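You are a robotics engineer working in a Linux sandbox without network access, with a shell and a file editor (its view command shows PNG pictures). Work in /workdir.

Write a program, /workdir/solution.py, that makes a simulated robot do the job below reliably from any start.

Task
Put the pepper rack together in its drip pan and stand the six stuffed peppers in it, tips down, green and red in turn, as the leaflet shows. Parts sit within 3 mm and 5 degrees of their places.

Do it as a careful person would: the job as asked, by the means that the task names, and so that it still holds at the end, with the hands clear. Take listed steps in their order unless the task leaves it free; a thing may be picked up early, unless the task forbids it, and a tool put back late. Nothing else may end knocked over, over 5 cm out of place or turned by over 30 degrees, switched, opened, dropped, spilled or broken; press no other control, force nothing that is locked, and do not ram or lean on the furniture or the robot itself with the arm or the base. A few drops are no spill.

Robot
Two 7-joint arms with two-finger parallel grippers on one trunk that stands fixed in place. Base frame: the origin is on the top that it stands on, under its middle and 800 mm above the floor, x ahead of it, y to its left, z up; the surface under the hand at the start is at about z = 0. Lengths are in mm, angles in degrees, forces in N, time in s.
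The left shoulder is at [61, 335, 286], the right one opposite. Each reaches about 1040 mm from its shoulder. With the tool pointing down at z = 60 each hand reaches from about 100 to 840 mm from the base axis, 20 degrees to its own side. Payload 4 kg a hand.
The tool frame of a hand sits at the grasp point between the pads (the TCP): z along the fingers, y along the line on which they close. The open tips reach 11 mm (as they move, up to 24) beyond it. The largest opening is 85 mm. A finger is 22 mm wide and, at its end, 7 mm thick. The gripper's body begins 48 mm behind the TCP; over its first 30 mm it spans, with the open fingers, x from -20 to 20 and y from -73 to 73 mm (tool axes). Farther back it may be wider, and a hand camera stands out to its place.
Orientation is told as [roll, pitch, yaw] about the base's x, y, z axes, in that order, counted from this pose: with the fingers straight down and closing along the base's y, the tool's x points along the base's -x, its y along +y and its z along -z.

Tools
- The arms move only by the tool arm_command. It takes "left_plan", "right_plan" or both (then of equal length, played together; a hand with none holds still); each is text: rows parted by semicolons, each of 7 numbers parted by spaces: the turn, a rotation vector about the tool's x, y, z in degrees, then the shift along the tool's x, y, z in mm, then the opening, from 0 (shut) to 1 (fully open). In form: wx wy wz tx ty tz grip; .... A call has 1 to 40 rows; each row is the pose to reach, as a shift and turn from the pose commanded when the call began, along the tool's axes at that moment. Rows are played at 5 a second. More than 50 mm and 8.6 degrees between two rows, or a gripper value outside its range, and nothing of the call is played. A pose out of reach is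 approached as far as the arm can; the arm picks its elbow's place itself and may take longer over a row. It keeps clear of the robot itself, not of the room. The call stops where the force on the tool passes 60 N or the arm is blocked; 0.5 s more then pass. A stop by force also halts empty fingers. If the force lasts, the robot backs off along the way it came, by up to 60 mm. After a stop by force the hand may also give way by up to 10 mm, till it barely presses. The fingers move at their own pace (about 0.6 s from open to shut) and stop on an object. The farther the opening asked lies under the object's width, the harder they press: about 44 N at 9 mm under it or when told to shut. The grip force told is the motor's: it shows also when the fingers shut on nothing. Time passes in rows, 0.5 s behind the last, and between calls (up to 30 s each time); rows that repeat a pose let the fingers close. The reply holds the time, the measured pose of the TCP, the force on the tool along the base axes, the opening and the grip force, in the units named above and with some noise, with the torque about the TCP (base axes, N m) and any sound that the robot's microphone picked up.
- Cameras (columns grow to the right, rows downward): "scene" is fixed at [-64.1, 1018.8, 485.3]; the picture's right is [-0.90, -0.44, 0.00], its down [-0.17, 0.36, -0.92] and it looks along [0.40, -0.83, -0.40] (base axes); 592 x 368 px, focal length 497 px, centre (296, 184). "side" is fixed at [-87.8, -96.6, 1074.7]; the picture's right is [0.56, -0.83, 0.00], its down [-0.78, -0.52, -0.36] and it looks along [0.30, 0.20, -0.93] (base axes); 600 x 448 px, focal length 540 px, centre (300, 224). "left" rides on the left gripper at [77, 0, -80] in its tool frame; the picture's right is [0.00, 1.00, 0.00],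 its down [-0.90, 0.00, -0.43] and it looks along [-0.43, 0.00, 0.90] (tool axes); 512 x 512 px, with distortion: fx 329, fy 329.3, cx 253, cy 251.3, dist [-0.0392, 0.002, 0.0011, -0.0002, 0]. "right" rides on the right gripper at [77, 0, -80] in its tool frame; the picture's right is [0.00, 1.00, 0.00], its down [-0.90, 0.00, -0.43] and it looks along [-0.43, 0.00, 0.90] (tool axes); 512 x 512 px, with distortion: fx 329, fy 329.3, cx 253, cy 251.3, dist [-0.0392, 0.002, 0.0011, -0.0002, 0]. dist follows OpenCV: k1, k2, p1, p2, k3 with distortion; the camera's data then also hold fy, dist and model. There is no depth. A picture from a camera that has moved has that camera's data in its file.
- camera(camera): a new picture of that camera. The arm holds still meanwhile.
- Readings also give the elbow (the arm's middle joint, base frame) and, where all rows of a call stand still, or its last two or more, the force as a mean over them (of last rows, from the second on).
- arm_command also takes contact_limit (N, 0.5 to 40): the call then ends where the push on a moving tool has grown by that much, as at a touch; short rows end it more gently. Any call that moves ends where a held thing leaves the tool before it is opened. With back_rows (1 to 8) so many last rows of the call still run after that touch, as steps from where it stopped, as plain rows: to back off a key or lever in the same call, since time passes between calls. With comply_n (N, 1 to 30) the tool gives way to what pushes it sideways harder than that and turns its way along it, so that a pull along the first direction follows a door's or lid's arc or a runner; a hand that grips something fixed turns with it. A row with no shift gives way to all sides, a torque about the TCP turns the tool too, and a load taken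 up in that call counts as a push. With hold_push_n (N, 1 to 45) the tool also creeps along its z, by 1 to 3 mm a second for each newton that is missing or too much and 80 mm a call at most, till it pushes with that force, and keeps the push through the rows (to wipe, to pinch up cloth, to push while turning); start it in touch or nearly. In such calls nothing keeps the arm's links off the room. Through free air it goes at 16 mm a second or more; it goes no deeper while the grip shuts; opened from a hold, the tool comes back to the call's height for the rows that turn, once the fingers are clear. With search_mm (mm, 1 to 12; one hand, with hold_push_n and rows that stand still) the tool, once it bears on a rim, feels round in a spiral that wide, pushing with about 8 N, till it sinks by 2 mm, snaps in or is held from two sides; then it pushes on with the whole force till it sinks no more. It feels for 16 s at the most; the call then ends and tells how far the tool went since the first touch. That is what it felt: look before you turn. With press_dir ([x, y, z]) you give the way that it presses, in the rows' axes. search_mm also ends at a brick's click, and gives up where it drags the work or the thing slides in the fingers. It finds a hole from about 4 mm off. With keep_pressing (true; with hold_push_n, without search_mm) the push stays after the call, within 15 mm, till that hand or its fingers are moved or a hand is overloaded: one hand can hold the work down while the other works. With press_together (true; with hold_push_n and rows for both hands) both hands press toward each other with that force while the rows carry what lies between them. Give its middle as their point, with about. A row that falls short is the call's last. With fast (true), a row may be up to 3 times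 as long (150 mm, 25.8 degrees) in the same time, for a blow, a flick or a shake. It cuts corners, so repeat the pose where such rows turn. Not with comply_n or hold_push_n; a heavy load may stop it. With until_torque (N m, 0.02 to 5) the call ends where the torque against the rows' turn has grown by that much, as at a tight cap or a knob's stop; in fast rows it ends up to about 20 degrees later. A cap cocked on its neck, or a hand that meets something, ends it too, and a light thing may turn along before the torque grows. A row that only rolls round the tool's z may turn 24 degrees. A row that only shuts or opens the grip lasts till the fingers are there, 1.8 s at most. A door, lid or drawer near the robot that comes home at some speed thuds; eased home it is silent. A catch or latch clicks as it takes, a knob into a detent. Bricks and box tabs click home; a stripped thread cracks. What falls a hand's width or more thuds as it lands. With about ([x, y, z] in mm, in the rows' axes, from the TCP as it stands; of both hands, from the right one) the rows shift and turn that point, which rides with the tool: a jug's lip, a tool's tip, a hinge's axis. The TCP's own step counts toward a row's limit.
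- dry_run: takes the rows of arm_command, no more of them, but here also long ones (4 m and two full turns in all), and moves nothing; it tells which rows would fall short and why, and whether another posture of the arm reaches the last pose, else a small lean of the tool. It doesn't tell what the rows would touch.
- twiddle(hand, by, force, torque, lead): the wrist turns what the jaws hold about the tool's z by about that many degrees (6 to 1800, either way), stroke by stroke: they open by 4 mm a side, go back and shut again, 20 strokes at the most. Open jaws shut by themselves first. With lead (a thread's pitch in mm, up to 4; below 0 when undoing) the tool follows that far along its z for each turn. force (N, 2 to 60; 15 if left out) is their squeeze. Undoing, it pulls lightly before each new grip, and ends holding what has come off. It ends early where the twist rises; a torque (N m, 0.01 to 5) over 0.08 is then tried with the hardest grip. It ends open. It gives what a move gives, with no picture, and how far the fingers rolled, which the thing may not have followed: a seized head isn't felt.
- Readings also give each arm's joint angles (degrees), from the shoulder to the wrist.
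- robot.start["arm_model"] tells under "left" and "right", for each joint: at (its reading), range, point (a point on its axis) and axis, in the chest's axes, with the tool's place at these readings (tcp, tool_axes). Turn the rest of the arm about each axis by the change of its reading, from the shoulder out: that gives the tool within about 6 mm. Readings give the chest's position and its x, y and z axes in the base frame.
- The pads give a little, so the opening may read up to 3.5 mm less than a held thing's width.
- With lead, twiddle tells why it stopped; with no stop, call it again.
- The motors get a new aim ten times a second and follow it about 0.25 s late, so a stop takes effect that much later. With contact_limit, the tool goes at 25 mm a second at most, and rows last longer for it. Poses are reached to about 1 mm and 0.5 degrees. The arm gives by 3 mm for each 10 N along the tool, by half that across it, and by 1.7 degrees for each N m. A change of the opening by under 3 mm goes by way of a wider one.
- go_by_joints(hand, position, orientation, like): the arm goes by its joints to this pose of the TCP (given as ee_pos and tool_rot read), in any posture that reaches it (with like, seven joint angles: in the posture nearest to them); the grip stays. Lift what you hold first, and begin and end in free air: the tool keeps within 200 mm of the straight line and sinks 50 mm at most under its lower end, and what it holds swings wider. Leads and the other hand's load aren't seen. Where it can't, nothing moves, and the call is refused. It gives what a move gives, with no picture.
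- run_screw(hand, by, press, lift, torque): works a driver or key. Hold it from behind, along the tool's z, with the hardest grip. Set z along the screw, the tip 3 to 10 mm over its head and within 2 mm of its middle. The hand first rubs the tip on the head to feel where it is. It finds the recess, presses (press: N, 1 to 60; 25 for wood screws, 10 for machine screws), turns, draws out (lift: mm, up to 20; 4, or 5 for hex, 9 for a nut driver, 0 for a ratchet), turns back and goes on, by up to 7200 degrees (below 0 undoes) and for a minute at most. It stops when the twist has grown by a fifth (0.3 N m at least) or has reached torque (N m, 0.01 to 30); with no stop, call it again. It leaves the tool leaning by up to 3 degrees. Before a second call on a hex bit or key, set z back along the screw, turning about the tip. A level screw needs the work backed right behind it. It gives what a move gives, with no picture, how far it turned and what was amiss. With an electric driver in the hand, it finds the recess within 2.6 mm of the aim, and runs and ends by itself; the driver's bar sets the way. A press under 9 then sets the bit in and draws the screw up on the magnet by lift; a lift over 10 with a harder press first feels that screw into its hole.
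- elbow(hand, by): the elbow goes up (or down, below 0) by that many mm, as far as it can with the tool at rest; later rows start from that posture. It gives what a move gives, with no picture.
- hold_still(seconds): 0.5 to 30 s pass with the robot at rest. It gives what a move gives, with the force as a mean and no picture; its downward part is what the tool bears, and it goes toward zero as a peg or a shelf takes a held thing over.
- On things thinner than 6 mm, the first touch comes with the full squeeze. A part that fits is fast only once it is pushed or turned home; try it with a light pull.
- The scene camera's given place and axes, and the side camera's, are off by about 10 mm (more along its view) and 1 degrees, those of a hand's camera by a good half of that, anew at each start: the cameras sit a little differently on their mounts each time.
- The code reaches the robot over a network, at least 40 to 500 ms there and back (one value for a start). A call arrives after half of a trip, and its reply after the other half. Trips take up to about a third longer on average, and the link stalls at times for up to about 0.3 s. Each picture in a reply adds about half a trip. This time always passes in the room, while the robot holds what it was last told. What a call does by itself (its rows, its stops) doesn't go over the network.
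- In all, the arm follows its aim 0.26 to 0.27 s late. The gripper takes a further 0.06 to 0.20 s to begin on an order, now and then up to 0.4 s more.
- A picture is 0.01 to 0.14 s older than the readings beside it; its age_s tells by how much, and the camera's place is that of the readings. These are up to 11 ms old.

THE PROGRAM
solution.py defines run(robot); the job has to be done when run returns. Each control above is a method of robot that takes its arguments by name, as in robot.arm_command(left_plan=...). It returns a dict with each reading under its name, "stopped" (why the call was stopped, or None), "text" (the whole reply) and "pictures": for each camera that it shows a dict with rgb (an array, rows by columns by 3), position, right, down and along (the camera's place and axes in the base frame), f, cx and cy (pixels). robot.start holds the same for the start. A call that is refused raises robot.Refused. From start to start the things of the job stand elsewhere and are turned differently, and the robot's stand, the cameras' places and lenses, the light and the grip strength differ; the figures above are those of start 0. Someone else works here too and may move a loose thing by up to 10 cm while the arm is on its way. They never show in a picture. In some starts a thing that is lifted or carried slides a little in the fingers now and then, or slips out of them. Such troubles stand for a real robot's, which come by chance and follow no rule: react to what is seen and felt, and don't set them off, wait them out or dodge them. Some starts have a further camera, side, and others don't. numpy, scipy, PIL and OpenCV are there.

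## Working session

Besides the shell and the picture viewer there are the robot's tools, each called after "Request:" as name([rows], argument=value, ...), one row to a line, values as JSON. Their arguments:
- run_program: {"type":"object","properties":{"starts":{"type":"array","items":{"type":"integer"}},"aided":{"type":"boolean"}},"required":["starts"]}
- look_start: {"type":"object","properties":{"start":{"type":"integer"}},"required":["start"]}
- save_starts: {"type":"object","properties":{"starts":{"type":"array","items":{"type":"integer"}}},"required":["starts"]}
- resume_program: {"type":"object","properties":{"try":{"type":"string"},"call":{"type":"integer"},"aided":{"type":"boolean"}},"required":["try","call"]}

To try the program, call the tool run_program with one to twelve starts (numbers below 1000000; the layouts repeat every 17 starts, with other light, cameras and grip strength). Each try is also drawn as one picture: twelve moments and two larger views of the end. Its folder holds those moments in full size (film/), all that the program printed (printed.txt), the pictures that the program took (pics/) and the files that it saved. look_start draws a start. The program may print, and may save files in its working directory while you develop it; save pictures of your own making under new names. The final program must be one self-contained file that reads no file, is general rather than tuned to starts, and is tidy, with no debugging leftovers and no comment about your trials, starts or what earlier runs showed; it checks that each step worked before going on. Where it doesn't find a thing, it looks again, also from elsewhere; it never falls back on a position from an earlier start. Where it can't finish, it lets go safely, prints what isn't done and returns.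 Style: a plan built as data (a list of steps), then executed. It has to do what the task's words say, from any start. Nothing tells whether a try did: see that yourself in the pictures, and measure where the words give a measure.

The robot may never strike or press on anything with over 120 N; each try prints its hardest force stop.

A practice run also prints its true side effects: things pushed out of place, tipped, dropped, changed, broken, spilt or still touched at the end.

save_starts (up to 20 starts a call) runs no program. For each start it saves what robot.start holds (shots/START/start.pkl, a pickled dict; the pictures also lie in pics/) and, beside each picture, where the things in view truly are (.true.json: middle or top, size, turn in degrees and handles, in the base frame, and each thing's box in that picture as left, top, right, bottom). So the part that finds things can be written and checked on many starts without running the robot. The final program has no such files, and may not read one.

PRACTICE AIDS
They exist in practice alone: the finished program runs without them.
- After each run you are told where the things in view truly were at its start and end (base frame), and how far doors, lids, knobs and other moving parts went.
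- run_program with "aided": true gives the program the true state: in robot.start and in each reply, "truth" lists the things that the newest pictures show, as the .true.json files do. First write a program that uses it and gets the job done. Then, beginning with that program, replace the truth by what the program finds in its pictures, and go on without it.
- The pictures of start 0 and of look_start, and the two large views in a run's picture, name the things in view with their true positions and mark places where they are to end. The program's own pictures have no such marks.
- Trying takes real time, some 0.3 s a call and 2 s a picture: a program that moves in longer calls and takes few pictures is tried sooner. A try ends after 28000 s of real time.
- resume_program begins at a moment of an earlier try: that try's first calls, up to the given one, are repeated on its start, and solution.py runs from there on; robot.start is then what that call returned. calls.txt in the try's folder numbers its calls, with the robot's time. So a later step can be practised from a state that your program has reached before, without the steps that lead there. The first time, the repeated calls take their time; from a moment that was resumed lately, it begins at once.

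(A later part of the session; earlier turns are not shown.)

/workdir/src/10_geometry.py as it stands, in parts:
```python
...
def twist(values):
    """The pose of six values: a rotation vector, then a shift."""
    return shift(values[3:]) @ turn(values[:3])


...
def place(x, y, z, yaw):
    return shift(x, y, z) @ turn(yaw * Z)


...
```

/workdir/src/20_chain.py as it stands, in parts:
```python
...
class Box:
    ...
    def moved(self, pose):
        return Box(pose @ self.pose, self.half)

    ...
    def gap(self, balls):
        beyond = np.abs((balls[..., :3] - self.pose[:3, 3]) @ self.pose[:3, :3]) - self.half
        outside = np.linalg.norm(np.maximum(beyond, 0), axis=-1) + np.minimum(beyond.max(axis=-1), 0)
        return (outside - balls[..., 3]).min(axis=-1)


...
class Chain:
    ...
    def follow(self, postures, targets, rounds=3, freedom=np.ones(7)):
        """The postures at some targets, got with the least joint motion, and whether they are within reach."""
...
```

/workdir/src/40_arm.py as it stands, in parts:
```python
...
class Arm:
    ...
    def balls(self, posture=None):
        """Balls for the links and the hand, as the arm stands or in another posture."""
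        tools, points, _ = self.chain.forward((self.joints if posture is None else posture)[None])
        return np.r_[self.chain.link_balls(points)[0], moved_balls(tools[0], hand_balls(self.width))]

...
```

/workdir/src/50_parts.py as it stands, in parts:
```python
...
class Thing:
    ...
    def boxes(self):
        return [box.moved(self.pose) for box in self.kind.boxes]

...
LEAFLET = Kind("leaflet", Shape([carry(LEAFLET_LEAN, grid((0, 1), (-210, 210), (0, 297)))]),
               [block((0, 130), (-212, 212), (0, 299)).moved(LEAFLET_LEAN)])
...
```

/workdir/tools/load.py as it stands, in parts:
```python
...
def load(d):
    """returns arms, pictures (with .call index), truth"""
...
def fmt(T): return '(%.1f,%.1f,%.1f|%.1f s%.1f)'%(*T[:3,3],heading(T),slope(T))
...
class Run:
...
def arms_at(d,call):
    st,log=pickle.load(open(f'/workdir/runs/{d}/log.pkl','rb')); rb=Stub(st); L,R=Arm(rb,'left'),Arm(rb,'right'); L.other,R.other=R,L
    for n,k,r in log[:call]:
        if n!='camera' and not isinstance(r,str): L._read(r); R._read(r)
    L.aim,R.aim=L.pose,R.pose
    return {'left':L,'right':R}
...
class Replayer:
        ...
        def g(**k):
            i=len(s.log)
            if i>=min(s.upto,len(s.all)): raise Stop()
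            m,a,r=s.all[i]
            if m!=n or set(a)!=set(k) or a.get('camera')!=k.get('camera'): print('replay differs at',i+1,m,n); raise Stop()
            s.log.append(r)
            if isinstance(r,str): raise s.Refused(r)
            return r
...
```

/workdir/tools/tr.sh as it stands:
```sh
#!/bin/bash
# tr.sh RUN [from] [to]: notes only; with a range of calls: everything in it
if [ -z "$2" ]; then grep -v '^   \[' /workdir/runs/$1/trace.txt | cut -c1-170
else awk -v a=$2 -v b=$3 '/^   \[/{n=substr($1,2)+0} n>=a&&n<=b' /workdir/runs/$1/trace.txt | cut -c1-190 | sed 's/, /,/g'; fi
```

```bash
cd /workdir; cat tools/fits.py tools/held.py; bash tools/tr.sh 020_start59 313 345; python3 tools/fits.py 020_start59 604 627 638 644
```

```text
"""fits.py RUN [full] i j k ...: overlays of recorded fits"""
exec(open('/workdir/tools/load.py').read())
r=Run(sys.argv[1]); full='full' in sys.argv
ims=[im for i in sys.argv[2:] if i!='full' for im in r.crops(int(i),full=full,size=500 if full else 380)]
sheet(ims,min(len(ims),3 if full else 4))
"""held.py RUN name: true centre of the named thing nearest to a hand, in the tool frame, at each picture"""
exec(open('/workdir/tools/load.py').read())
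st,log=pickle.load(open(f'/workdir/runs/{sys.argv[1]}/log.pkl','rb')); rb=Stub(st); L,R=Arm(rb,'left'),Arm(rb,'right')
for i,(n,k,r) in enumerate(log):
    if isinstance(r,str): continue
    if n!='camera': L._read(r); R._read(r); continue
    for t in r.get('truth',[]):
        for a in (L,R):
            if sys.argv[2] in t['name'] and np.linalg.norm(a.pose[:3,3]-t['centre'])<70 and a.width<60: print(i+1,a.name,t['name'],t['centre'],t['yaw'],t['tilt'],t['foot_top_z'],'tcp',a.pose[:3,3],'in tool',carry(inverse(a.pose),t['centre']))
   [313] t827 right rows2 [574.6,-160.2,24.1] [-2.4,7.4,179.0] w 46.1 24.7 F [0.3,0.6,3.2]  
   [314] t829 right rows7 [573.7,-160.7,81.9] [-2.5,7.4,179.0] w 46.1 24.7 F [-0.4,-0.8,-1.1]  
   [315] t834 right rows18 [449.6,-112.7,136.4] [-0.1,-38.5,65.1] w 46.1 25.2 F [0.3,-0.2,-0.1]  
   [316] t838 left rows17 [485.4,-33.9,203.9] [-41.7,-0.3,-25.1] w 85.1 0.0 F [0.5,-0.4,-0.2]  
   [317] pic right
   [318] pic left
slides 0.61/101 #596 0.88/112 #604
load leg [-1.7  2.7  0.4 -3.3  0.5  3.2] 0.88/112 #604
   [319] t840 left rows3 [482.2,-42.6,181.4] [-44.3,1.6,-24.1] w 85.1 0.0 F [0.3,0.2,-0.3]  
   [320] t842 left rows2 [482.2,-42.6,181.5] [-44.3,1.6,-24.1] w 30.4 0.0 F [1.0,-0.1,-0.1]  
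   [321] t844 left rows9 feel [471.4,-65.4,157.0] [-44.3,1.6,-24.1] w 30.4 0.0 F [-0.5,-0.2,0.5]  
   [322] t846 left rows2 [471.6,-65.4,157.5] [-44.3,1.7,-24.5] w 3.9 21.4 F [0.4,-0.3,0.2]  
   [323] t847 right rows2 [449.8,-112.7,136.6] [-0.2,-38.3,65.1] w 54.9 0.0 F [-0.6,0.3,0.8]  
   [324] t849 right rows6 [434.3,-145.4,183.0] [-0.2,-38.3,65.1] w 54.9 0.0 F [0.3,0.3,-0.6]  
   [325] t853 left rows16 [388.1,98.8,101.8] [0.4,0.0,-112.0] w 3.9 21.3 F [-0.6,0.0,-0.1]  
   [326] t855 right rows2 [434.4,-145.3,182.9] [-0.2,-38.3,65.1] w 85.3 0.0 F [-0.7,0.1,-0.7]  
   [327] t857 right rows9 [439.9,-19.9,198.2] [0.1,-34.6,112.7] w 85.3 0.0 F [-0.2,0.2,0.3]  
   [328] pic right
   [329] pic left
slides 0.76/62 #615 0.83/69 #627
load leg [-0.3  0.4  1.1  3.2  0.3  6.5] 0.83/69 #627
confirm pan (504.9,51.1,0.0|158.2 s0.0) -> (505.2,51.0,0.0|158.4 s0.0) 1.00/150 #634
   [330] t860 left rows3 [387.6,95.0,103.4] [0.0,-0.4,-110.9] w 3.9 21.8 F [-0.4,-1.1,0.4]  
   [331] t861 left rows3 [387.0,94.3,96.8] [0.1,-0.4,-110.4] w 3.9 21.5 F [0.7,0.1,-0.1]  
   [332] t864 left rows10 feel [387.1,94.5,86.6] [-0.2,-0.4,-110.5] w 3.9 21.8 F [-0.9,-0.5,1.1] stopped in row 8 (left hand): the force on the tool changed by as much as was asked; th
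leg ends (0.1,0.4,9.4|-180.0 s0.1)
   [333] t870 left rows27 [388.1,94.1,85.0] [-0.2,-0.7,-110.3] w 3.9 21.9 F [-0.3,2.2,9.6]  
worked in 1 [ 1.2 -0.6  7.8]
   [334] t876 left rows27 [387.5,93.9,82.9] [-0.2,-0.8,-110.4] w 3.9 21.8 F [-0.2,0.5,8.1]  
worked in 1.5 [ 0.6 -0.8  5.7]
   [335] t882 left rows27 [387.4,94.2,80.9] [-0.4,-0.8,-110.5] w 3.9 20.8 F [-1.2,1.5,10.3]  
worked in 2 [ 0.5 -0.5  3.7]
   [336] t883 left rows2 [387.2,94.2,81.0] [-0.4,-0.8,-110.6] w 30.2 0.1 F [0.7,-0.5,0.2]  
   [337] t885 left rows6 [387.0,95.0,136.6] [-0.1,-0.4,-110.6] w 30.2 0.1 F [-0.1,-0.5,0.7]  
   [338] t887 left rows2 [387.0,95.1,136.4] [-0.1,-0.4,-110.6] w 85.2 0.0 F [0.7,0.0,-0.5]  
   [339] t891 right rows13 [357.5,-399.4,299.3] [0.1,0.1,89.6] w 85.3 0.1 F [-1.0,1.2,0.5]  
   [340] t893 left rows6 [492.8,34.0,219.7] [0.0,12.4,-126.4] w 85.2 0.0 F [0.0,0.2,0.2]  
   [341] pic left
confirm pan (505.2,51.0,0.0|158.4 s0.0) -> (504.7,51.0,0.0|158.3 s0.0) 0.97/184 #635
measure plate (0.9,-0.8,-0.6|0.1 s0.1) 0.10/343 #636
measure leg (0.3,0.0,0.2|0.1 s0.0) 0.97/32 #637
measure leg (0.1,-0.1,0.3|0.0 s2.1) 0.14/29 #638
   [342] t897 left rows14 [488.8,62.4,220.1] [-0.1,12.4,143.7] w 85.2 0.1 F [0.1,-0.3,0.2]  
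   [343] pic left
confirm pan (504.7,51.0,0.0|158.3 s0.0) -> (504.8,50.7,0.0|158.3 s0.0) 0.97/397 #639
measure plate (0.7,0.2,-0.9|-0.6 s0.4) 0.08/339 #640
measure plate (0.6,-3.9,-1.4|0.2 s0.3) 0.12/343 #641
measure leg (0.1,0.0,0.1|0.1 s0.1) 0.97/32 #642
measure leg (0.4,0.0,0.1|0.1 s0.2) 1.00/35 #643
measure leg (0.0,-0.1,0.2|0.0 s1.1) 0.10/29 #644
measure leg (0.0,-0.2,0.4|0.0 s2.4) 0.18/28 #645
!! the leg does not sit as it should
   [344] t900 right rows6 [368.6,-278.9,380.4] [-0.1,15.4,89.8] w 85.3 0.0 F [0.0,0.4,-0.2]  
   [345] pic right
```

View /workdir/view/a.png

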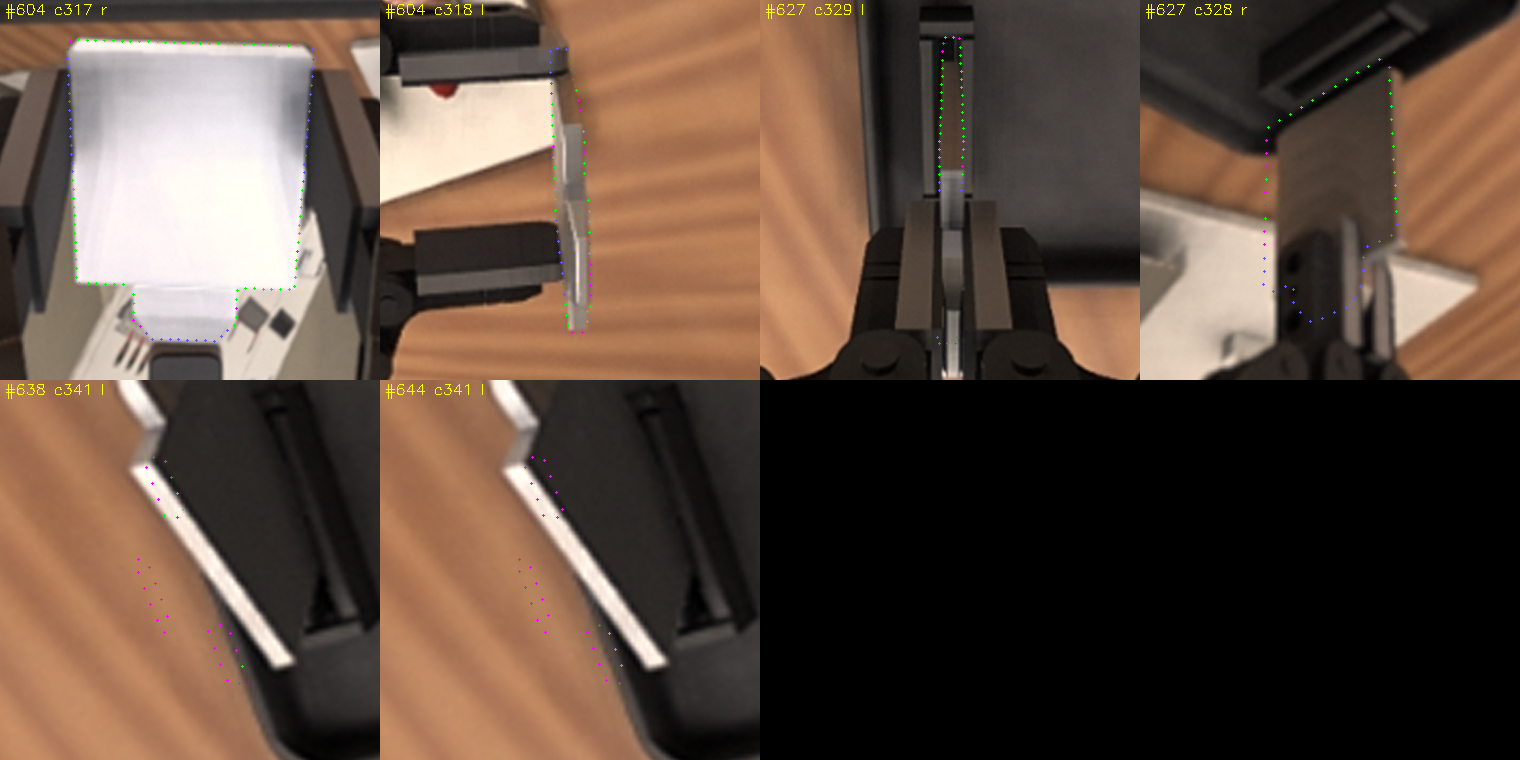

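```bash
cd /workdir; python3 tools/held.py 020_start59 leg | tail -8; python3 - <<'E'
exec(open('/workdir/tools/load.py').read())
r=Run('020_start59')
for i in [596,604,615,627]+list(range(616,634)):
    f=r.F[i]; c=f['pose']@np.array([0,0,36,1]); print(i,'%.2f/%d'%(f['agreement'],f['count']),c[:3],fmt(f['pose']),'guess',(f['guess']@np.array([0,0,36,1]))[:3],fmt(f['guess']))
st,log=pickle.load(open('runs/020_start59/log.pkl','rb'))
print([t for t in log[340][2]['truth'] if 'leg' in t['name']])
E
python3 tools/fits.py 020_start59 full 615 627
```

```text
170 right rack leg [334.0, 260.0, 129.0] -145.0 54 [106.0, 153.0] tcp [324.4 251.8 145.4] in tool [-3.48 -0.02 20.4 ]
171 right rack leg [334.0, 260.0, 129.0] -145.0 54 [105.0, 153.0] tcp [324.4 251.8 145.4] in tool [-3.48 -0.02 20.4 ]
183 left rack leg [622.0, 4.0, 71.0] 159.0 0 [35.0, 107.0] tcp [622.5   5.  101.7] in tool [ 1.06 -0.06 30.7 ]
184 left rack leg [622.0, 4.0, 71.0] 159.0 0 [34.0, 107.0] tcp [622.5   5.  101.7] in tool [ 1.06 -0.06 30.7 ]
317 right rack leg [462.0, -86.0, 135.0] -112.0 44 [107.0, 163.0] tcp [ 449.8 -112.6  136.4] in tool [-22.03   0.17  19.31]
318 right rack leg [462.0, -86.0, 135.0] -112.0 44 [107.0, 163.0] tcp [ 449.8 -112.6  136.4] in tool [-22.03   0.17  19.31]
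328 left rack leg [388.0, 98.0, 70.0] 158.0 1 [34.0, 106.0] tcp [388.2  98.7 101.8] in tool [-0.72 -0.15 31.8 ]
329 left rack leg [388.0, 98.0, 70.0] 158.0 1 [34.0, 106.0] tcp [388.2  98.7 101.8] in tool [-0.72 -0.15 31.8 ]
596 0.61/101 [461.27 -86.92 136.77] (450.8,-108.2,109.7|155.1 s41.2) guess [460.45 -89.73 136.61] (450.4,-111.4,109.6|155.0 s41.5)
604 0.88/112 [462.14 -84.97 135.3 ] (451.2,-107.6,109.5|155.7 s44.3) guess [463.68 -82.79 135.02] (453.6,-104.4,108.1|155.0 s41.5)
615 0.76/62 [389.64  99.45  70.42] (390.0,96.6,34.5|69.4 s4.6) guess [388.33  98.45  71.15] (388.6,98.4,35.2|68.1 s0.4)
627 0.83/69 [389.94 101.41  64.63] (390.4,101.5,28.6|67.0 s0.8) guess [390.23 103.07  65.15] (390.5,103.0,29.2|68.1 s0.4)
616 0.62/66 [389.28 101.6   66.63] (388.0,101.6,30.6|67.9 s2.0) guess [385.26  90.81  71.47] (383.2,84.9,36.0|68.0 s10.0)
617 0.58/65 [389.08 101.12  66.49] (387.5,100.4,30.5|68.0 s2.7) guess [385.3   90.79  65.47] (383.2,84.9,30.0|68.0 s10.0)
618 0.77/62 [389.6   99.37  69.36] (388.9,96.4,33.5|68.4 s4.9) guess [387.12  95.45  71.47] (385.0,89.6,36.0|68.0 s10.0)
619 0.79/61 [389.7   99.68  70.27] (389.9,96.4,34.4|69.4 s5.2) guess [387.16  95.43  65.47] (385.1,89.5,30.0|68.0 s10.0)
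620 0.79/62 [389.81 100.22  70.23] (390.5,98.3,34.3|69.0 s3.3) guess [388.99 100.09  71.47] (386.9,94.2,36.0|68.0 s10.0)
621 0.81/62 [389.8  100.21  70.17] (390.5,98.2,34.2|69.1 s3.4) guess [389.03 100.07  65.47] (386.9,94.2,30.0|68.0 s10.0)
622 0.77/62 [389.59  99.29  70.48] (390.1,96.8,34.6|69.4 s4.0) guess [386.47  93.81  71.15] (386.7,93.7,35.2|68.1 s0.4)
623 0.75/63 [388.24  97.13  69.09] (388.6,97.1,33.1|67.5 s0.6) guess [386.5   93.8   65.15] (386.7,93.7,29.2|68.1 s0.4)
624 0.82/61 [389.72  99.7   70.39] (390.2,97.3,34.5|69.4 s4.0) guess [388.33  98.45  71.15] (388.6,98.4,35.2|68.1 s0.4)
625 0.77/61 [389.66  99.51  70.3 ] (390.0,96.6,34.4|69.5 s4.7) guess [388.37  98.43  65.15] (388.6,98.3,29.2|68.1 s0.4)
626 0.83/65 [389.97 101.06  69.32] (390.4,100.6,33.3|67.4 s0.9) guess [390.2  103.09  71.15] (390.4,103.0,35.2|68.1 s0.4)
627 0.83/69 [389.94 101.41  64.63] (390.4,101.5,28.6|67.0 s0.8) guess [390.23 103.07  65.15] (390.5,103.0,29.2|68.1 s0.4)
628 0.81/62 [389.56  99.32  70.44] (390.3,97.5,34.5|69.3 s3.1) guess [387.67  96.82  71.4 ] (390.2,102.5,36.0|68.2 s10.0)
629 0.76/67 [389.82 101.31  68.85] (391.0,103.1,32.9|67.0 s3.4) guess [387.71  96.8   65.4 ] (390.3,102.5,30.0|68.2 s10.0)
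630 0.82/67 [389.91 101.05  69.22] (390.4,101.0,33.2|67.3 s0.8) guess [389.54 101.46  71.4 ] (392.1,107.2,36.0|68.2 s10.0)
631 0.82/67 [389.85 101.85  68.52] (390.6,103.0,32.5|66.5 s2.1) guess [389.58 101.44  65.4 ] (392.1,107.2,30.0|68.2 s10.0)
632 0.65/68 [389.05 102.32  66.86] (388.7,103.1,30.9|68.3 s1.3) guess [391.4 106.1  71.4] (394.0,111.8,36.0|68.2 s10.0)
633 0.75/68 [389.39 102.16  66.71] (388.7,103.3,30.7|67.5 s2.2) guess [391.44 106.08  65.4 ] (394.0,111.8,30.0|68.2 s10.0)
[{'name': 'rack leg', 'centre': [393.0, 112.0, 40.0], 'size': [4.0, 46.0, 72.0], 'yaw': 158.0, 'tilt': 62, 'foot_top_z': [3.0, 78.0]}, {'name': 'rack leg', 'centre': [622.0, 4.0, 40.0], 'size': [4.0, 46.0, 72.0], 'yaw': 159.0, 'tilt': 0, 'foot_top_z': [4.0, 76.0]}]
```

View /workdir/view/a.png

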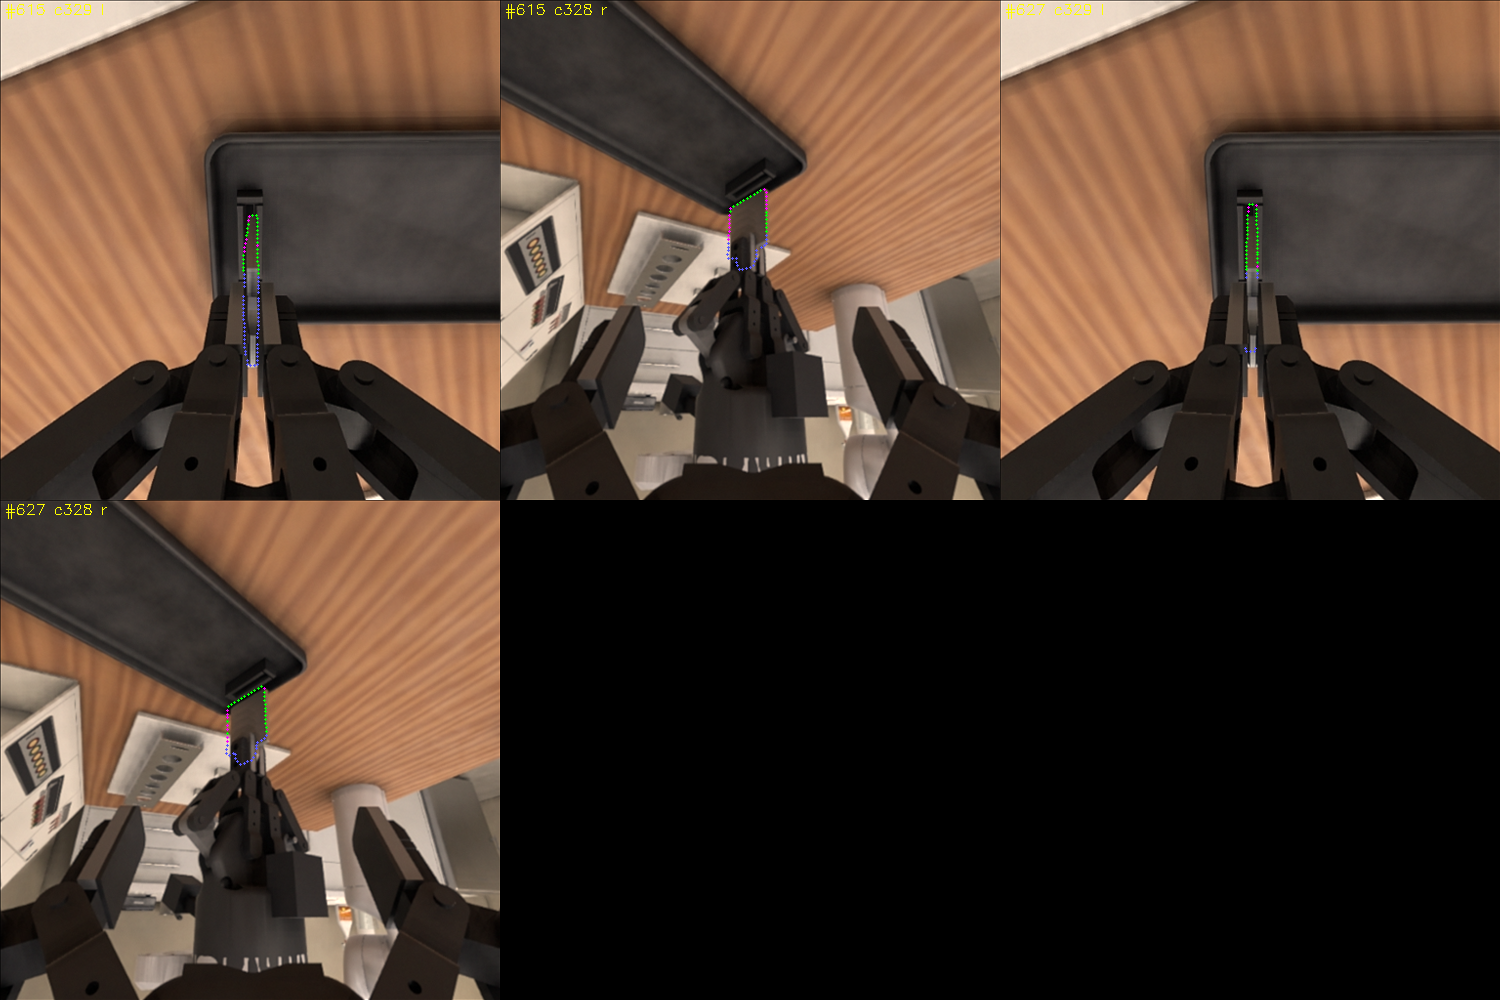

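```bash
cd /workdir; cat > tools/moved.py <<'E'
"""moved.py RUN name...: when the true places of named things changed"""
import pickle,sys
st,log=pickle.load(open(f'/workdir/runs/{sys.argv[1]}/log.pkl','rb'))
for name in sys.argv[2:]:
    last=None
    for i,(n,k,r) in enumerate(log):
        if isinstance(r,str) or n!='camera': continue
        ts=[(t['centre'],t['yaw'],t['tilt']) for t in r.get('truth',[]) if name in t['name']]
        new=[t for t in ts if last is None or t not in last]
        if new: print(name,i+1,new); last=(last or [])+new
E
python3 tools/moved.py 020_start60 leaflet 'rack board'; for s in 61 62 63 64; do echo == $s; grep -v '^found .*pepper\|^holder\|^measure\|^confirm pan\|found  leg' runs/020_start$s/trace.txt | awk '/^confirm (leg|plate)/{f=6} /^(locate|settled|DROP|!!|slides|worked|noway|found  plate)/{print; next} f>0{if(f<4&&f>1||f==6)print; f--}' | cut -c1-130; done
```

```text
leaflet 2 [([570.0, 417.0, 133.0], -87.0, 0)]
leaflet 230 [([571.0, 418.0, 133.0], -86.0, 0)]
rack board 2 [([300.0, 430.0, 13.0], -77.0, 0)]
rack board 26 [([300.0, 431.0, 13.0], -77.0, 0)]
== 61
found  plate (309.3,50.7,16.1|173.0 s0.7) 0.79/454 #3
found  plate (306.1,55.7,12.5|172.7 s0.5) 0.95/458 #30
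confirm leg (340.0,194.5,8.0|-0.1 s0.0) -> (340.2,194.8,8.0|-0.1 s0.2) 1.00/19 #50
   [21] t64 left rows12 feel [340.3, 194.9, 75.2] [-0.2, -0.1, 0.0] w 29.5 0.0 F [0.0, 0.5, 0.0]  
   [22] t65 left rows2 [340.3, 194.9, 75.2] [-0.2, -0.1, 0.0] w 3.9 27.9 F [-0.5, 0.1, 1.0]  
DROP leg  left (340.1,194.8,55.5|-0.1 s0.2)
!! the leg slipped out of the left hand
found  plate (305.8,55.5,13.7|172.7 s1.0) 0.86/338 #54
locate leg (339.9,194.3,8.0|-0.0 s0.0) -> (340.4,195.0,8.0|-0.2 s0.5) 0.70/60 #82
confirm leg (339.9,294.3,8.0|-0.0 s0.0) -> (340.0,295.0,8.0|-0.1 s0.1) 0.85/33 #83
   [43] t115 left rows12 feel [341.6, 293.3, 74.2] [-0.2, -9.0, -179.8] w 30.6 0.1 F [-0.3, 0.6, -1.0]  
   [44] t116 left rows2 [341.4, 293.4, 74.1] [-0.3, -9.0, -179.8] w 3.8 28.6 F [1.0, 0.9, 0.3]  
confirm leg (340.4,195.0,8.0|-0.2 s0.5) -> (340.4,194.4,8.0|0.2 s0.5) 0.97/36 #90
   [63] t154 left rows11 feel [344.1, 194.6, 76.7] [-0.4, -15.9, -179.7] w 29.8 0.1 F [0.4, 0.2, 0.1]  
   [64] t155 left rows2 [345.1, 194.0, 76.9] [-0.4, -15.8, -179.8] w 4.0 28.5 F [0.3, 0.2, -0.4]  
locate plate (305.8,55.5,13.7|172.7 s1.0) -> (306.1,56.1,11.8|172.7 s0.2) 0.82/705 #98
confirm plate (306.1,56.1,11.8|172.7 s0.2) -> (306.4,55.6,11.9|172.7 s0.0) 1.00/243 #145
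   [86] t216 left rows12 feel [308.7, 54.9, 22.8] [-0.1, 12.2, -7.3] w 68.5 0.0 F [-0.5, -0.6, -0.9]  
   [87] t218 left rows2 [308.8, 55.0, 23.1] [0.0, 12.1, -7.3] w 56.0 31.5 F [-0.7, -0.6, 0.5]  
worked in 1 [0.6 0.3 0.4]
== 62
found  plate (466.7,450.2,25.7|91.3 s1.3) 0.93/214 #3
found  plate (465.6,455.3,24.4|91.6 s1.3) 0.94/213 #30
confirm leg (355.6,402.1,8.0|1.4 s0.0) -> (355.8,403.2,8.0|1.4 s0.1) 1.00/26 #50
   [21] t60 left rows12 feel [358.0, 403.5, 75.8] [-0.1, 9.1, 1.6] w 29.8 0.1 F [-0.8, -0.6, 0.7]  
   [22] t62 left rows2 [358.0, 403.5, 75.8] [-0.1, 9.1, 1.6] w 4.1 22.2 F [-0.6, -1.0, 0.3]  
DROP leg  left (355.6,403.2,44.0|1.5 s0.1)
!! the leg slipped out of the left hand
found  plate (466.2,455.1,27.2|90.5 s1.0) 0.67/251 #54
locate leg (355.6,402.3,8.0|1.3 s0.0) -> (355.8,402.8,8.0|1.9 s0.3) 0.86/50 #82
confirm leg (353.4,502.2,8.0|1.3 s0.0) -> (353.6,502.7,8.0|1.2 s0.2) 1.00/29 #83
   [43] t109 left rows12 feel [354.8, 503.6, 75.1] [-0.3, -0.1, -178.5] w 29.7 0.1 F [0.5, -1.2, 0.4]  
   [44] t110 left rows2 [354.7, 503.6, 75.3] [-0.2, -0.1, -178.5] w 4.3 22.6 F [0.2, -0.2, -0.8]  
DROP leg  left (352.7,503.0,67.6|1.3 s0.2)
!! the leg slipped out of the left hand
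found  plate (465.2,455.3,28.0|91.2 s0.2) 0.93/252 #89
locate leg (354.1,502.5,8.0|1.2 s0.0) -> (353.3,503.1,8.0|0.9 s0.0) 0.89/63 #115
locate leg (356.2,402.5,8.0|1.2 s0.0) -> (355.9,402.7,8.0|2.0 s0.0) 0.74/62 #116
confirm leg (355.9,402.7,8.0|2.0 s0.0) -> (355.9,403.2,8.0|2.1 s0.3) 1.00/29 #117
   [69] t164 left rows12 feel [355.6, 402.4, 74.4] [-0.3, 0.0, -178.0] w 30.7 0.1 F [0.0, 0.0, -0.6]  
   [70] t166 left rows2 [355.5, 402.4, 74.4] [-0.3, 0.0, -178.0] w 3.8 22.2 F [-0.1, -0.2, 0.1]  
confirm leg (353.3,503.1,8.0|0.9 s0.0) -> (353.3,503.2,8.0|1.1 s0.2) 1.00/36 #124
   [90] t211 left rows12 feel [359.3, 502.5, 75.9] [-0.1, -23.2, -179.0] w 30.5 0.0 F [0.4, 0.3, -0.2]  
   [91] t212 left rows2 [359.2, 502.4, 77.0] [-0.1, -23.2, -179.0] w 4.2 22.4 F [1.1, 0.4, 0.0]  
confirm plate (465.2,455.3,28.0|91.2 s0.2) -> (465.2,455.7,27.8|91.2 s0.3) 1.00/196 #131
   [110] t252 left rows12 feel [465.9, 455.3, 29.9] [0.0, 0.1, 91.4] w 68.6 0.0 F [0.3, -0.3, -0.4]  
   [111] t253 left rows2 [465.5, 455.4, 29.7] [0.2, -0.4, 91.4] w 56.3 26.1 F [-0.6, -0.8, 0.4]  
DROP plate  left (434.0,175.3,172.0|0.8 s0.1)
!! the plate slipped out of the left hand
found  plate (442.7,187.8,21.7|174.4 s14.2) 0.98/327 #135
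confirm plate (442.7,187.8,21.7|174.4 s14.2) -> (442.6,188.0,21.0|174.3 s17.3) 1.00/185 #153
   [127] t296 left rows12 feel [442.4, 189.7, 27.0] [17.0, -0.8, 174.4] w 69.0 0.7 F [-1.1, 1.3, 4.3]  
   [128] t298 left rows2 [443.6, 190.6, 28.5] [16.9, -0.4, 174.6] w 56.0 25.4 F [0.5, 2.7, 7.7]  
== 63
found  plate (367.2,216.3,23.0|174.4 s2.1) 0.64/470 #3
found  plate (367.6,228.6,12.9|174.2 s0.3) 0.77/451 #30
confirm leg (302.3,517.8,8.0|-12.2 s0.0) -> (302.8,519.1,8.0|-12.2 s0.0) 0.97/35 #50
   [21] t65 left rows12 feel [303.2, 518.8, 74.8] [-0.1, -0.2, 167.8] w 30.4 0.1 F [0.1, 0.6, 0.1]  
   [22] t66 left rows2 [303.1, 519.0, 75.0] [0.3, 0.1, 167.8] w 4.0 20.4 F [0.8, 0.4, 0.1]  
confirm leg (281.3,420.1,8.0|-12.2 s0.0) -> (281.7,421.5,8.0|-12.1 s0.3) 0.91/33 #57
   [40] t102 left rows12 feel [285.5, 420.0, 75.2] [0.0, -16.1, 167.8] w 29.7 0.0 F [0.8, 0.5, 0.2]  
   [41] t104 left rows2 [285.2, 419.9, 75.1] [-0.5, -16.3, 168.0] w 3.9 20.5 F [0.4, 0.6, 0.4]  
locate plate (367.6,228.6,12.9|174.2 s0.3) -> (367.7,228.9,12.2|174.2 s0.7) 0.93/630 #66
confirm plate (367.7,228.9,12.2|174.2 s0.7) -> (367.6,229.0,11.9|174.1 s0.4) 1.00/197 #112
   [65] t171 left rows12 feel [367.5, 228.4, 28.3] [-0.2, -0.3, 174.2] w 68.4 0.2 F [0.1, -0.4, 0.7] stopped in row 12 (left hand)
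!! the fingers met something on their way to the plate
   [66] t173 left rows5 [367.2, 229.3, 65.4] [0.7, 0.0, 174.3] w 68.4 0.0 F [-0.1, 0.6, 0.0]  
found  plate (324.4,261.9,12.9|174.2 s0.1) 0.78/445 #116
locate plate (324.4,261.9,12.9|174.2 s0.1) -> (324.1,262.3,12.1|174.2 s0.8) 0.87/726 #134
confirm plate (324.1,262.3,12.1|174.2 s0.8) -> (324.0,262.4,12.0|174.1 s0.3) 1.00/176 #170
   [85] t238 left rows12 feel [326.9, 262.7, 21.7] [0.4, -12.2, 174.1] w 68.5 0.0 F [0.1, -0.5, -0.2]  
   [86] t240 left rows2 [326.9, 262.8, 22.2] [0.5, -12.0, 174.0] w 56.0 24.1 F [-0.1, 0.8, 0.1]  
worked in 1 [0.6 0.6 8.2]
worked in 1.5 [0.6 0.1 0.6]
== 64
found  plate (312.0,464.1,15.0|170.4 s2.4) 0.68/250 #3
found  plate (309.1,469.9,19.3|170.6 s0.2) 0.79/248 #30
confirm leg (341.5,513.0,8.0|-8.0 s0.0) -> (341.5,513.4,8.0|-8.1 s0.2) 1.00/27 #50
   [20] t62 left rows12 feel [340.0, 512.9, 74.1] [-0.4, -0.3, 172.1] w 30.2 0.2 F [-0.3, -0.2, -0.8]  
   [21] t64 left rows2 [341.1, 513.2, 74.0] [-0.4, -0.3, 172.1] w 4.0 30.1 F [0.3, -0.3, 0.9]  
confirm leg (327.6,413.9,8.0|-8.0 s0.0) -> (327.8,414.5,8.0|-8.1 s0.3) 1.00/30 #57
   [39] t98 left rows12 feel [329.8, 413.9, 76.7] [-0.3, -9.1, 172.0] w 29.5 0.0 F [-0.2, 0.4, -0.5]  
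   [40] t99 left rows2 [329.9, 413.9, 76.9] [-0.3, -9.0, 172.0] w 3.7 30.4 F [0.0, 1.0, -0.8]  
locate plate (309.1,469.9,19.3|170.6 s0.2) -> (309.2,469.4,19.9|170.7 s0.2) 0.99/692 #72
confirm plate (309.2,469.4,19.9|170.7 s0.2) -> (309.1,469.2,19.9|170.6 s0.2) 1.00/159 #112
   [62] t165 left rows12 feel [288.4, 471.9, 30.1] [0.2, -12.2, 170.3] w 68.5 0.1 F [0.2, -0.5, -0.1]  
   [63] t167 left rows2 [288.4, 472.0, 30.1] [0.2, -12.2, 170.3] w 55.9 33.7 F [-0.5, 0.2, -0.1]  
DROP plate  left (449.3,332.4,128.2|107.7 s2.1)
!! the plate slipped out of the left hand
found  plate (459.7,339.1,27.0|109.7 s12.4) 0.85/269 #118
locate plate (459.7,339.1,27.0|109.7 s12.4) -> (459.4,339.3,27.6|109.8 s12.0) 0.94/740 #134
confirm plate (459.4,339.3,27.6|109.8 s12.0) -> (459.8,339.5,27.7|109.9 s14.9) 0.99/173 #182
   [84] t244 left rows12 feel [462.1, 341.2, 35.1] [-14.3, -7.8, -67.1] w 67.9 0.0 F [0.0, 0.0, 1.2]  
   [85] t246 left rows2 [462.9, 341.3, 36.4] [-14.1, -7.8, -67.1] w 56.0 33.7 F [1.5, 0.3, 4.1]  
DROP plate  left (506.0,158.4,197.5|56.3 s3.8)
!! the plate slipped out of the left hand
found  plate (516.8,144.1,30.7|63.1 s1.1) 0.88/374 #190
locate plate (516.8,144.1,30.7|63.1 s1.1) -> (516.5,143.9,30.2|63.0 s0.6) 0.78/670 #205
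confirm plate (516.5,143.9,30.2|63.0 s0.6) -> (516.8,143.7,30.0|63.0 s0.8) 1.00/206 #252
   [105] t314 left rows12 feel [506.7, 121.8, 32.2] [0.7, -0.1, -117.0] w 68.1 0.0 F [0.0, 0.0, 0.0]  
   [106] t316 left rows2 [506.5, 121.8, 32.1] [0.7, -0.1, -117.0] w 56.1 33.8 F [-0.7, -0.2, 0.4]  
slides 0.40/259 #253 0.96/252 #262
```

```bash
cd /workdir; python3 - <<'E'
import pickle
st,log=pickle.load(open('runs/020_start60/log.pkl','rb'))
for i,(n,k,r) in enumerate(log):
    if n=='camera':
        t=[(t['centre'],t['yaw']) for t in r.get('truth',[]) if 'leaflet' in t['name']]
        if t and 190<i<240: print(i+1,t)
E
bash tools/tr.sh 020_start60 212 231 | grep '^   \[' | cut -c1-120
```

```text
200 [([570.0, 417.0, 133.0], -87.0)]
204 [([570.0, 417.0, 133.0], -87.0)]
208 [([570.0, 417.0, 133.0], -87.0)]
210 [([570.0, 417.0, 133.0], -87.0)]
212 [([570.0, 417.0, 133.0], -87.0)]
214 [([570.0, 417.0, 133.0], -87.0)]
216 [([570.0, 417.0, 133.0], -87.0)]
218 [([570.0, 417.0, 133.0], -87.0)]
221 [([570.0, 417.0, 133.0], -87.0)]
230 [([571.0, 418.0, 133.0], -86.0)]
234 [([571.0, 418.0, 133.0], -86.0)]
238 [([571.0, 418.0, 133.0], -86.0)]
240 [([571.0, 418.0, 133.0], -86.0)]
   [212] pic left
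   [213] t582 left rows14 [407.7,203.4,152.3] [0.1,-1.4,120.2] w 85.0 0.1 F [-0.3,-0.6,0.6]  
   [214] pic left
   [215] t587 left rows4 [452.4,250.2,154.7] [-0.1,-1.8,120.2] w 85.0 0.0 F [-0.1,0.9,0.2]  
   [216] pic left
   [217] t591 left rows14 [457.1,264.4,151.4] [-0.1,-1.6,-149.9] w 85.0 0.1 F [0.0,0.3,0.3]  
   [218] pic left
   [219] t600 left rows10 [360.3,479.1,298.3] [0.1,0.0,-90.0] w 85.0 0.1 F [-0.1,-0.2,0.0]  
   [220] t606 right rows23 [437.6,267.2,83.6] [5.2,-0.5,-55.3] w 85.5 0.1 F [-0.3,0.2,-0.6]  
   [221] pic right
   [222] t607 right rows3 [437.2,267.0,66.3] [5.3,-0.4,-54.3] w 85.5 0.1 F [0.0,0.0,-0.3]  
   [223] t609 right rows2 [437.1,267.0,66.5] [5.3,-0.4,-54.3] w 55.2 0.0 F [-0.9,-0.3,-0.5]  
   [224] t612 right rows12 feel [437.9,268.4,22.8] [5.6,-0.2,-54.3] w 55.4 1.5 F [-0.9,-0.8,3.1]  
   [225] t613 right rows2 [437.4,269.8,25.4] [5.7,0.0,-54.3] w 30.7 2.5 F [-1.3,-1.1,5.9]  
   [226] t615 right rows2 [437.1,269.6,25.6] [5.6,0.0,-54.3] w 55.1 0.1 F [0.2,0.2,-0.1]  
   [227] t617 right rows6 [438.6,267.2,66.0] [5.4,-0.5,-54.3] w 55.1 0.1 F [-0.7,-0.4,-0.5]  
   [228] t619 right rows2 [438.6,267.2,65.8] [5.4,-0.5,-54.3] w 85.2 0.1 F [0.0,0.1,-0.2]  
   [229] t625 right rows26 [298.7,-391.1,379.0] [0.3,15.4,-89.8] w 85.2 0.0 F [0.7,0.1,0.5]  
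   [230] pic right
   [231] t630 left rows18 [316.6,-53.8,380.1] [-0.1,15.3,149.9] w 85.0 0.1 F [-0.2,-0.6,0.7]  
```

```bash
cd /workdir; sed -n 80,120p tools/load.py; python3 - <<'E'
exec(open('/workdir/tools/load.py').read())
d='020_start60'
st,log=pickle.load(open(f'runs/{d}/log.pkl','rb'))
lf=place(570-66.5,417+3.5,0,3)  # true front foot
A=arms_at(d,228); R=A['right']; L=A['left']
box=LEAFLET.boxes[0].moved(lf)
for c in (220,224,227,228):
    a=arms_at(d,c); print(c,[round(float(box.gap(x.balls())),1) for x in a.values()])
rows=np.array([x.split() for x in log[228][1]['right_plan'].split(';')],float)
q=R.joints[None]
for row in rows[:8]:
    T=R.pose@twist(row[:6]); q,_=R.chain.follow(q,T,4); b=R.balls(q[0]); g=box.gap(b[:,None]); print(T[:3,3],g.min().round(1),b[g.argmin()])
E
```

```text
            s.log.append(r)
            if isinstance(r,str): raise s.Refused(r)
            return r
        return g
def replay(d,upto,own=True,quiet=True):
    """namespace and job of a run's program (own: as it was then) just before call upto+1"""
    import types
    src=open(f'/workdir/runs/{d}/solution.py').read().split('# ---- dev')[0] if own else ''.join(open(f).read() for f in sorted(glob.glob('/workdir/src/*.py')))
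    mod=types.ModuleType('rp'); sys.modules['rp']=mod; ns=mod.__dict__; exec(compile(src,'rp','exec'),ns); ns['fmt']=fmt; ns['note']=(lambda *a:0) if quiet else note
    jobs=[]; init=ns['Job'].__init__
    def new(s,r): init(s,r); jobs.append(s)
    ns['Job'].__init__=new
    try: ns['run'](Replayer(d,upto))
    except Stop: pass
    return mod,jobs[0]
220 [210.4, 59.6]
224 [210.1, 39.5]
227 [210.1, 57.8]
228 [210.1, 51.7]
[437.33 266.67 104.59] 69.9 [481.38 285.86  99.92   1.  ]
[433.7  264.46 143.18] 90.6 [477.75 283.66 138.5    1.  ]
[440.55 249.99 171.05] 97.6 [484.64 269.03 166.19   1.  ]
[461.77 220.75 185.24] 86.1 [506.02 239.32 180.06   1.  ]
[480.97 189.98 199.04] 76.3 [525.4  208.01 193.47   1.  ]
[498.04 157.8  212.44] 75.1 [541.3  180.81 219.45   6.5 ]
[512.82 124.36 225.46] 86.0 [551.02 155.22 231.62   6.5 ]
[525.19  89.81 238.11] 107.9 [565.93 117.01 277.9   18.  ]
```

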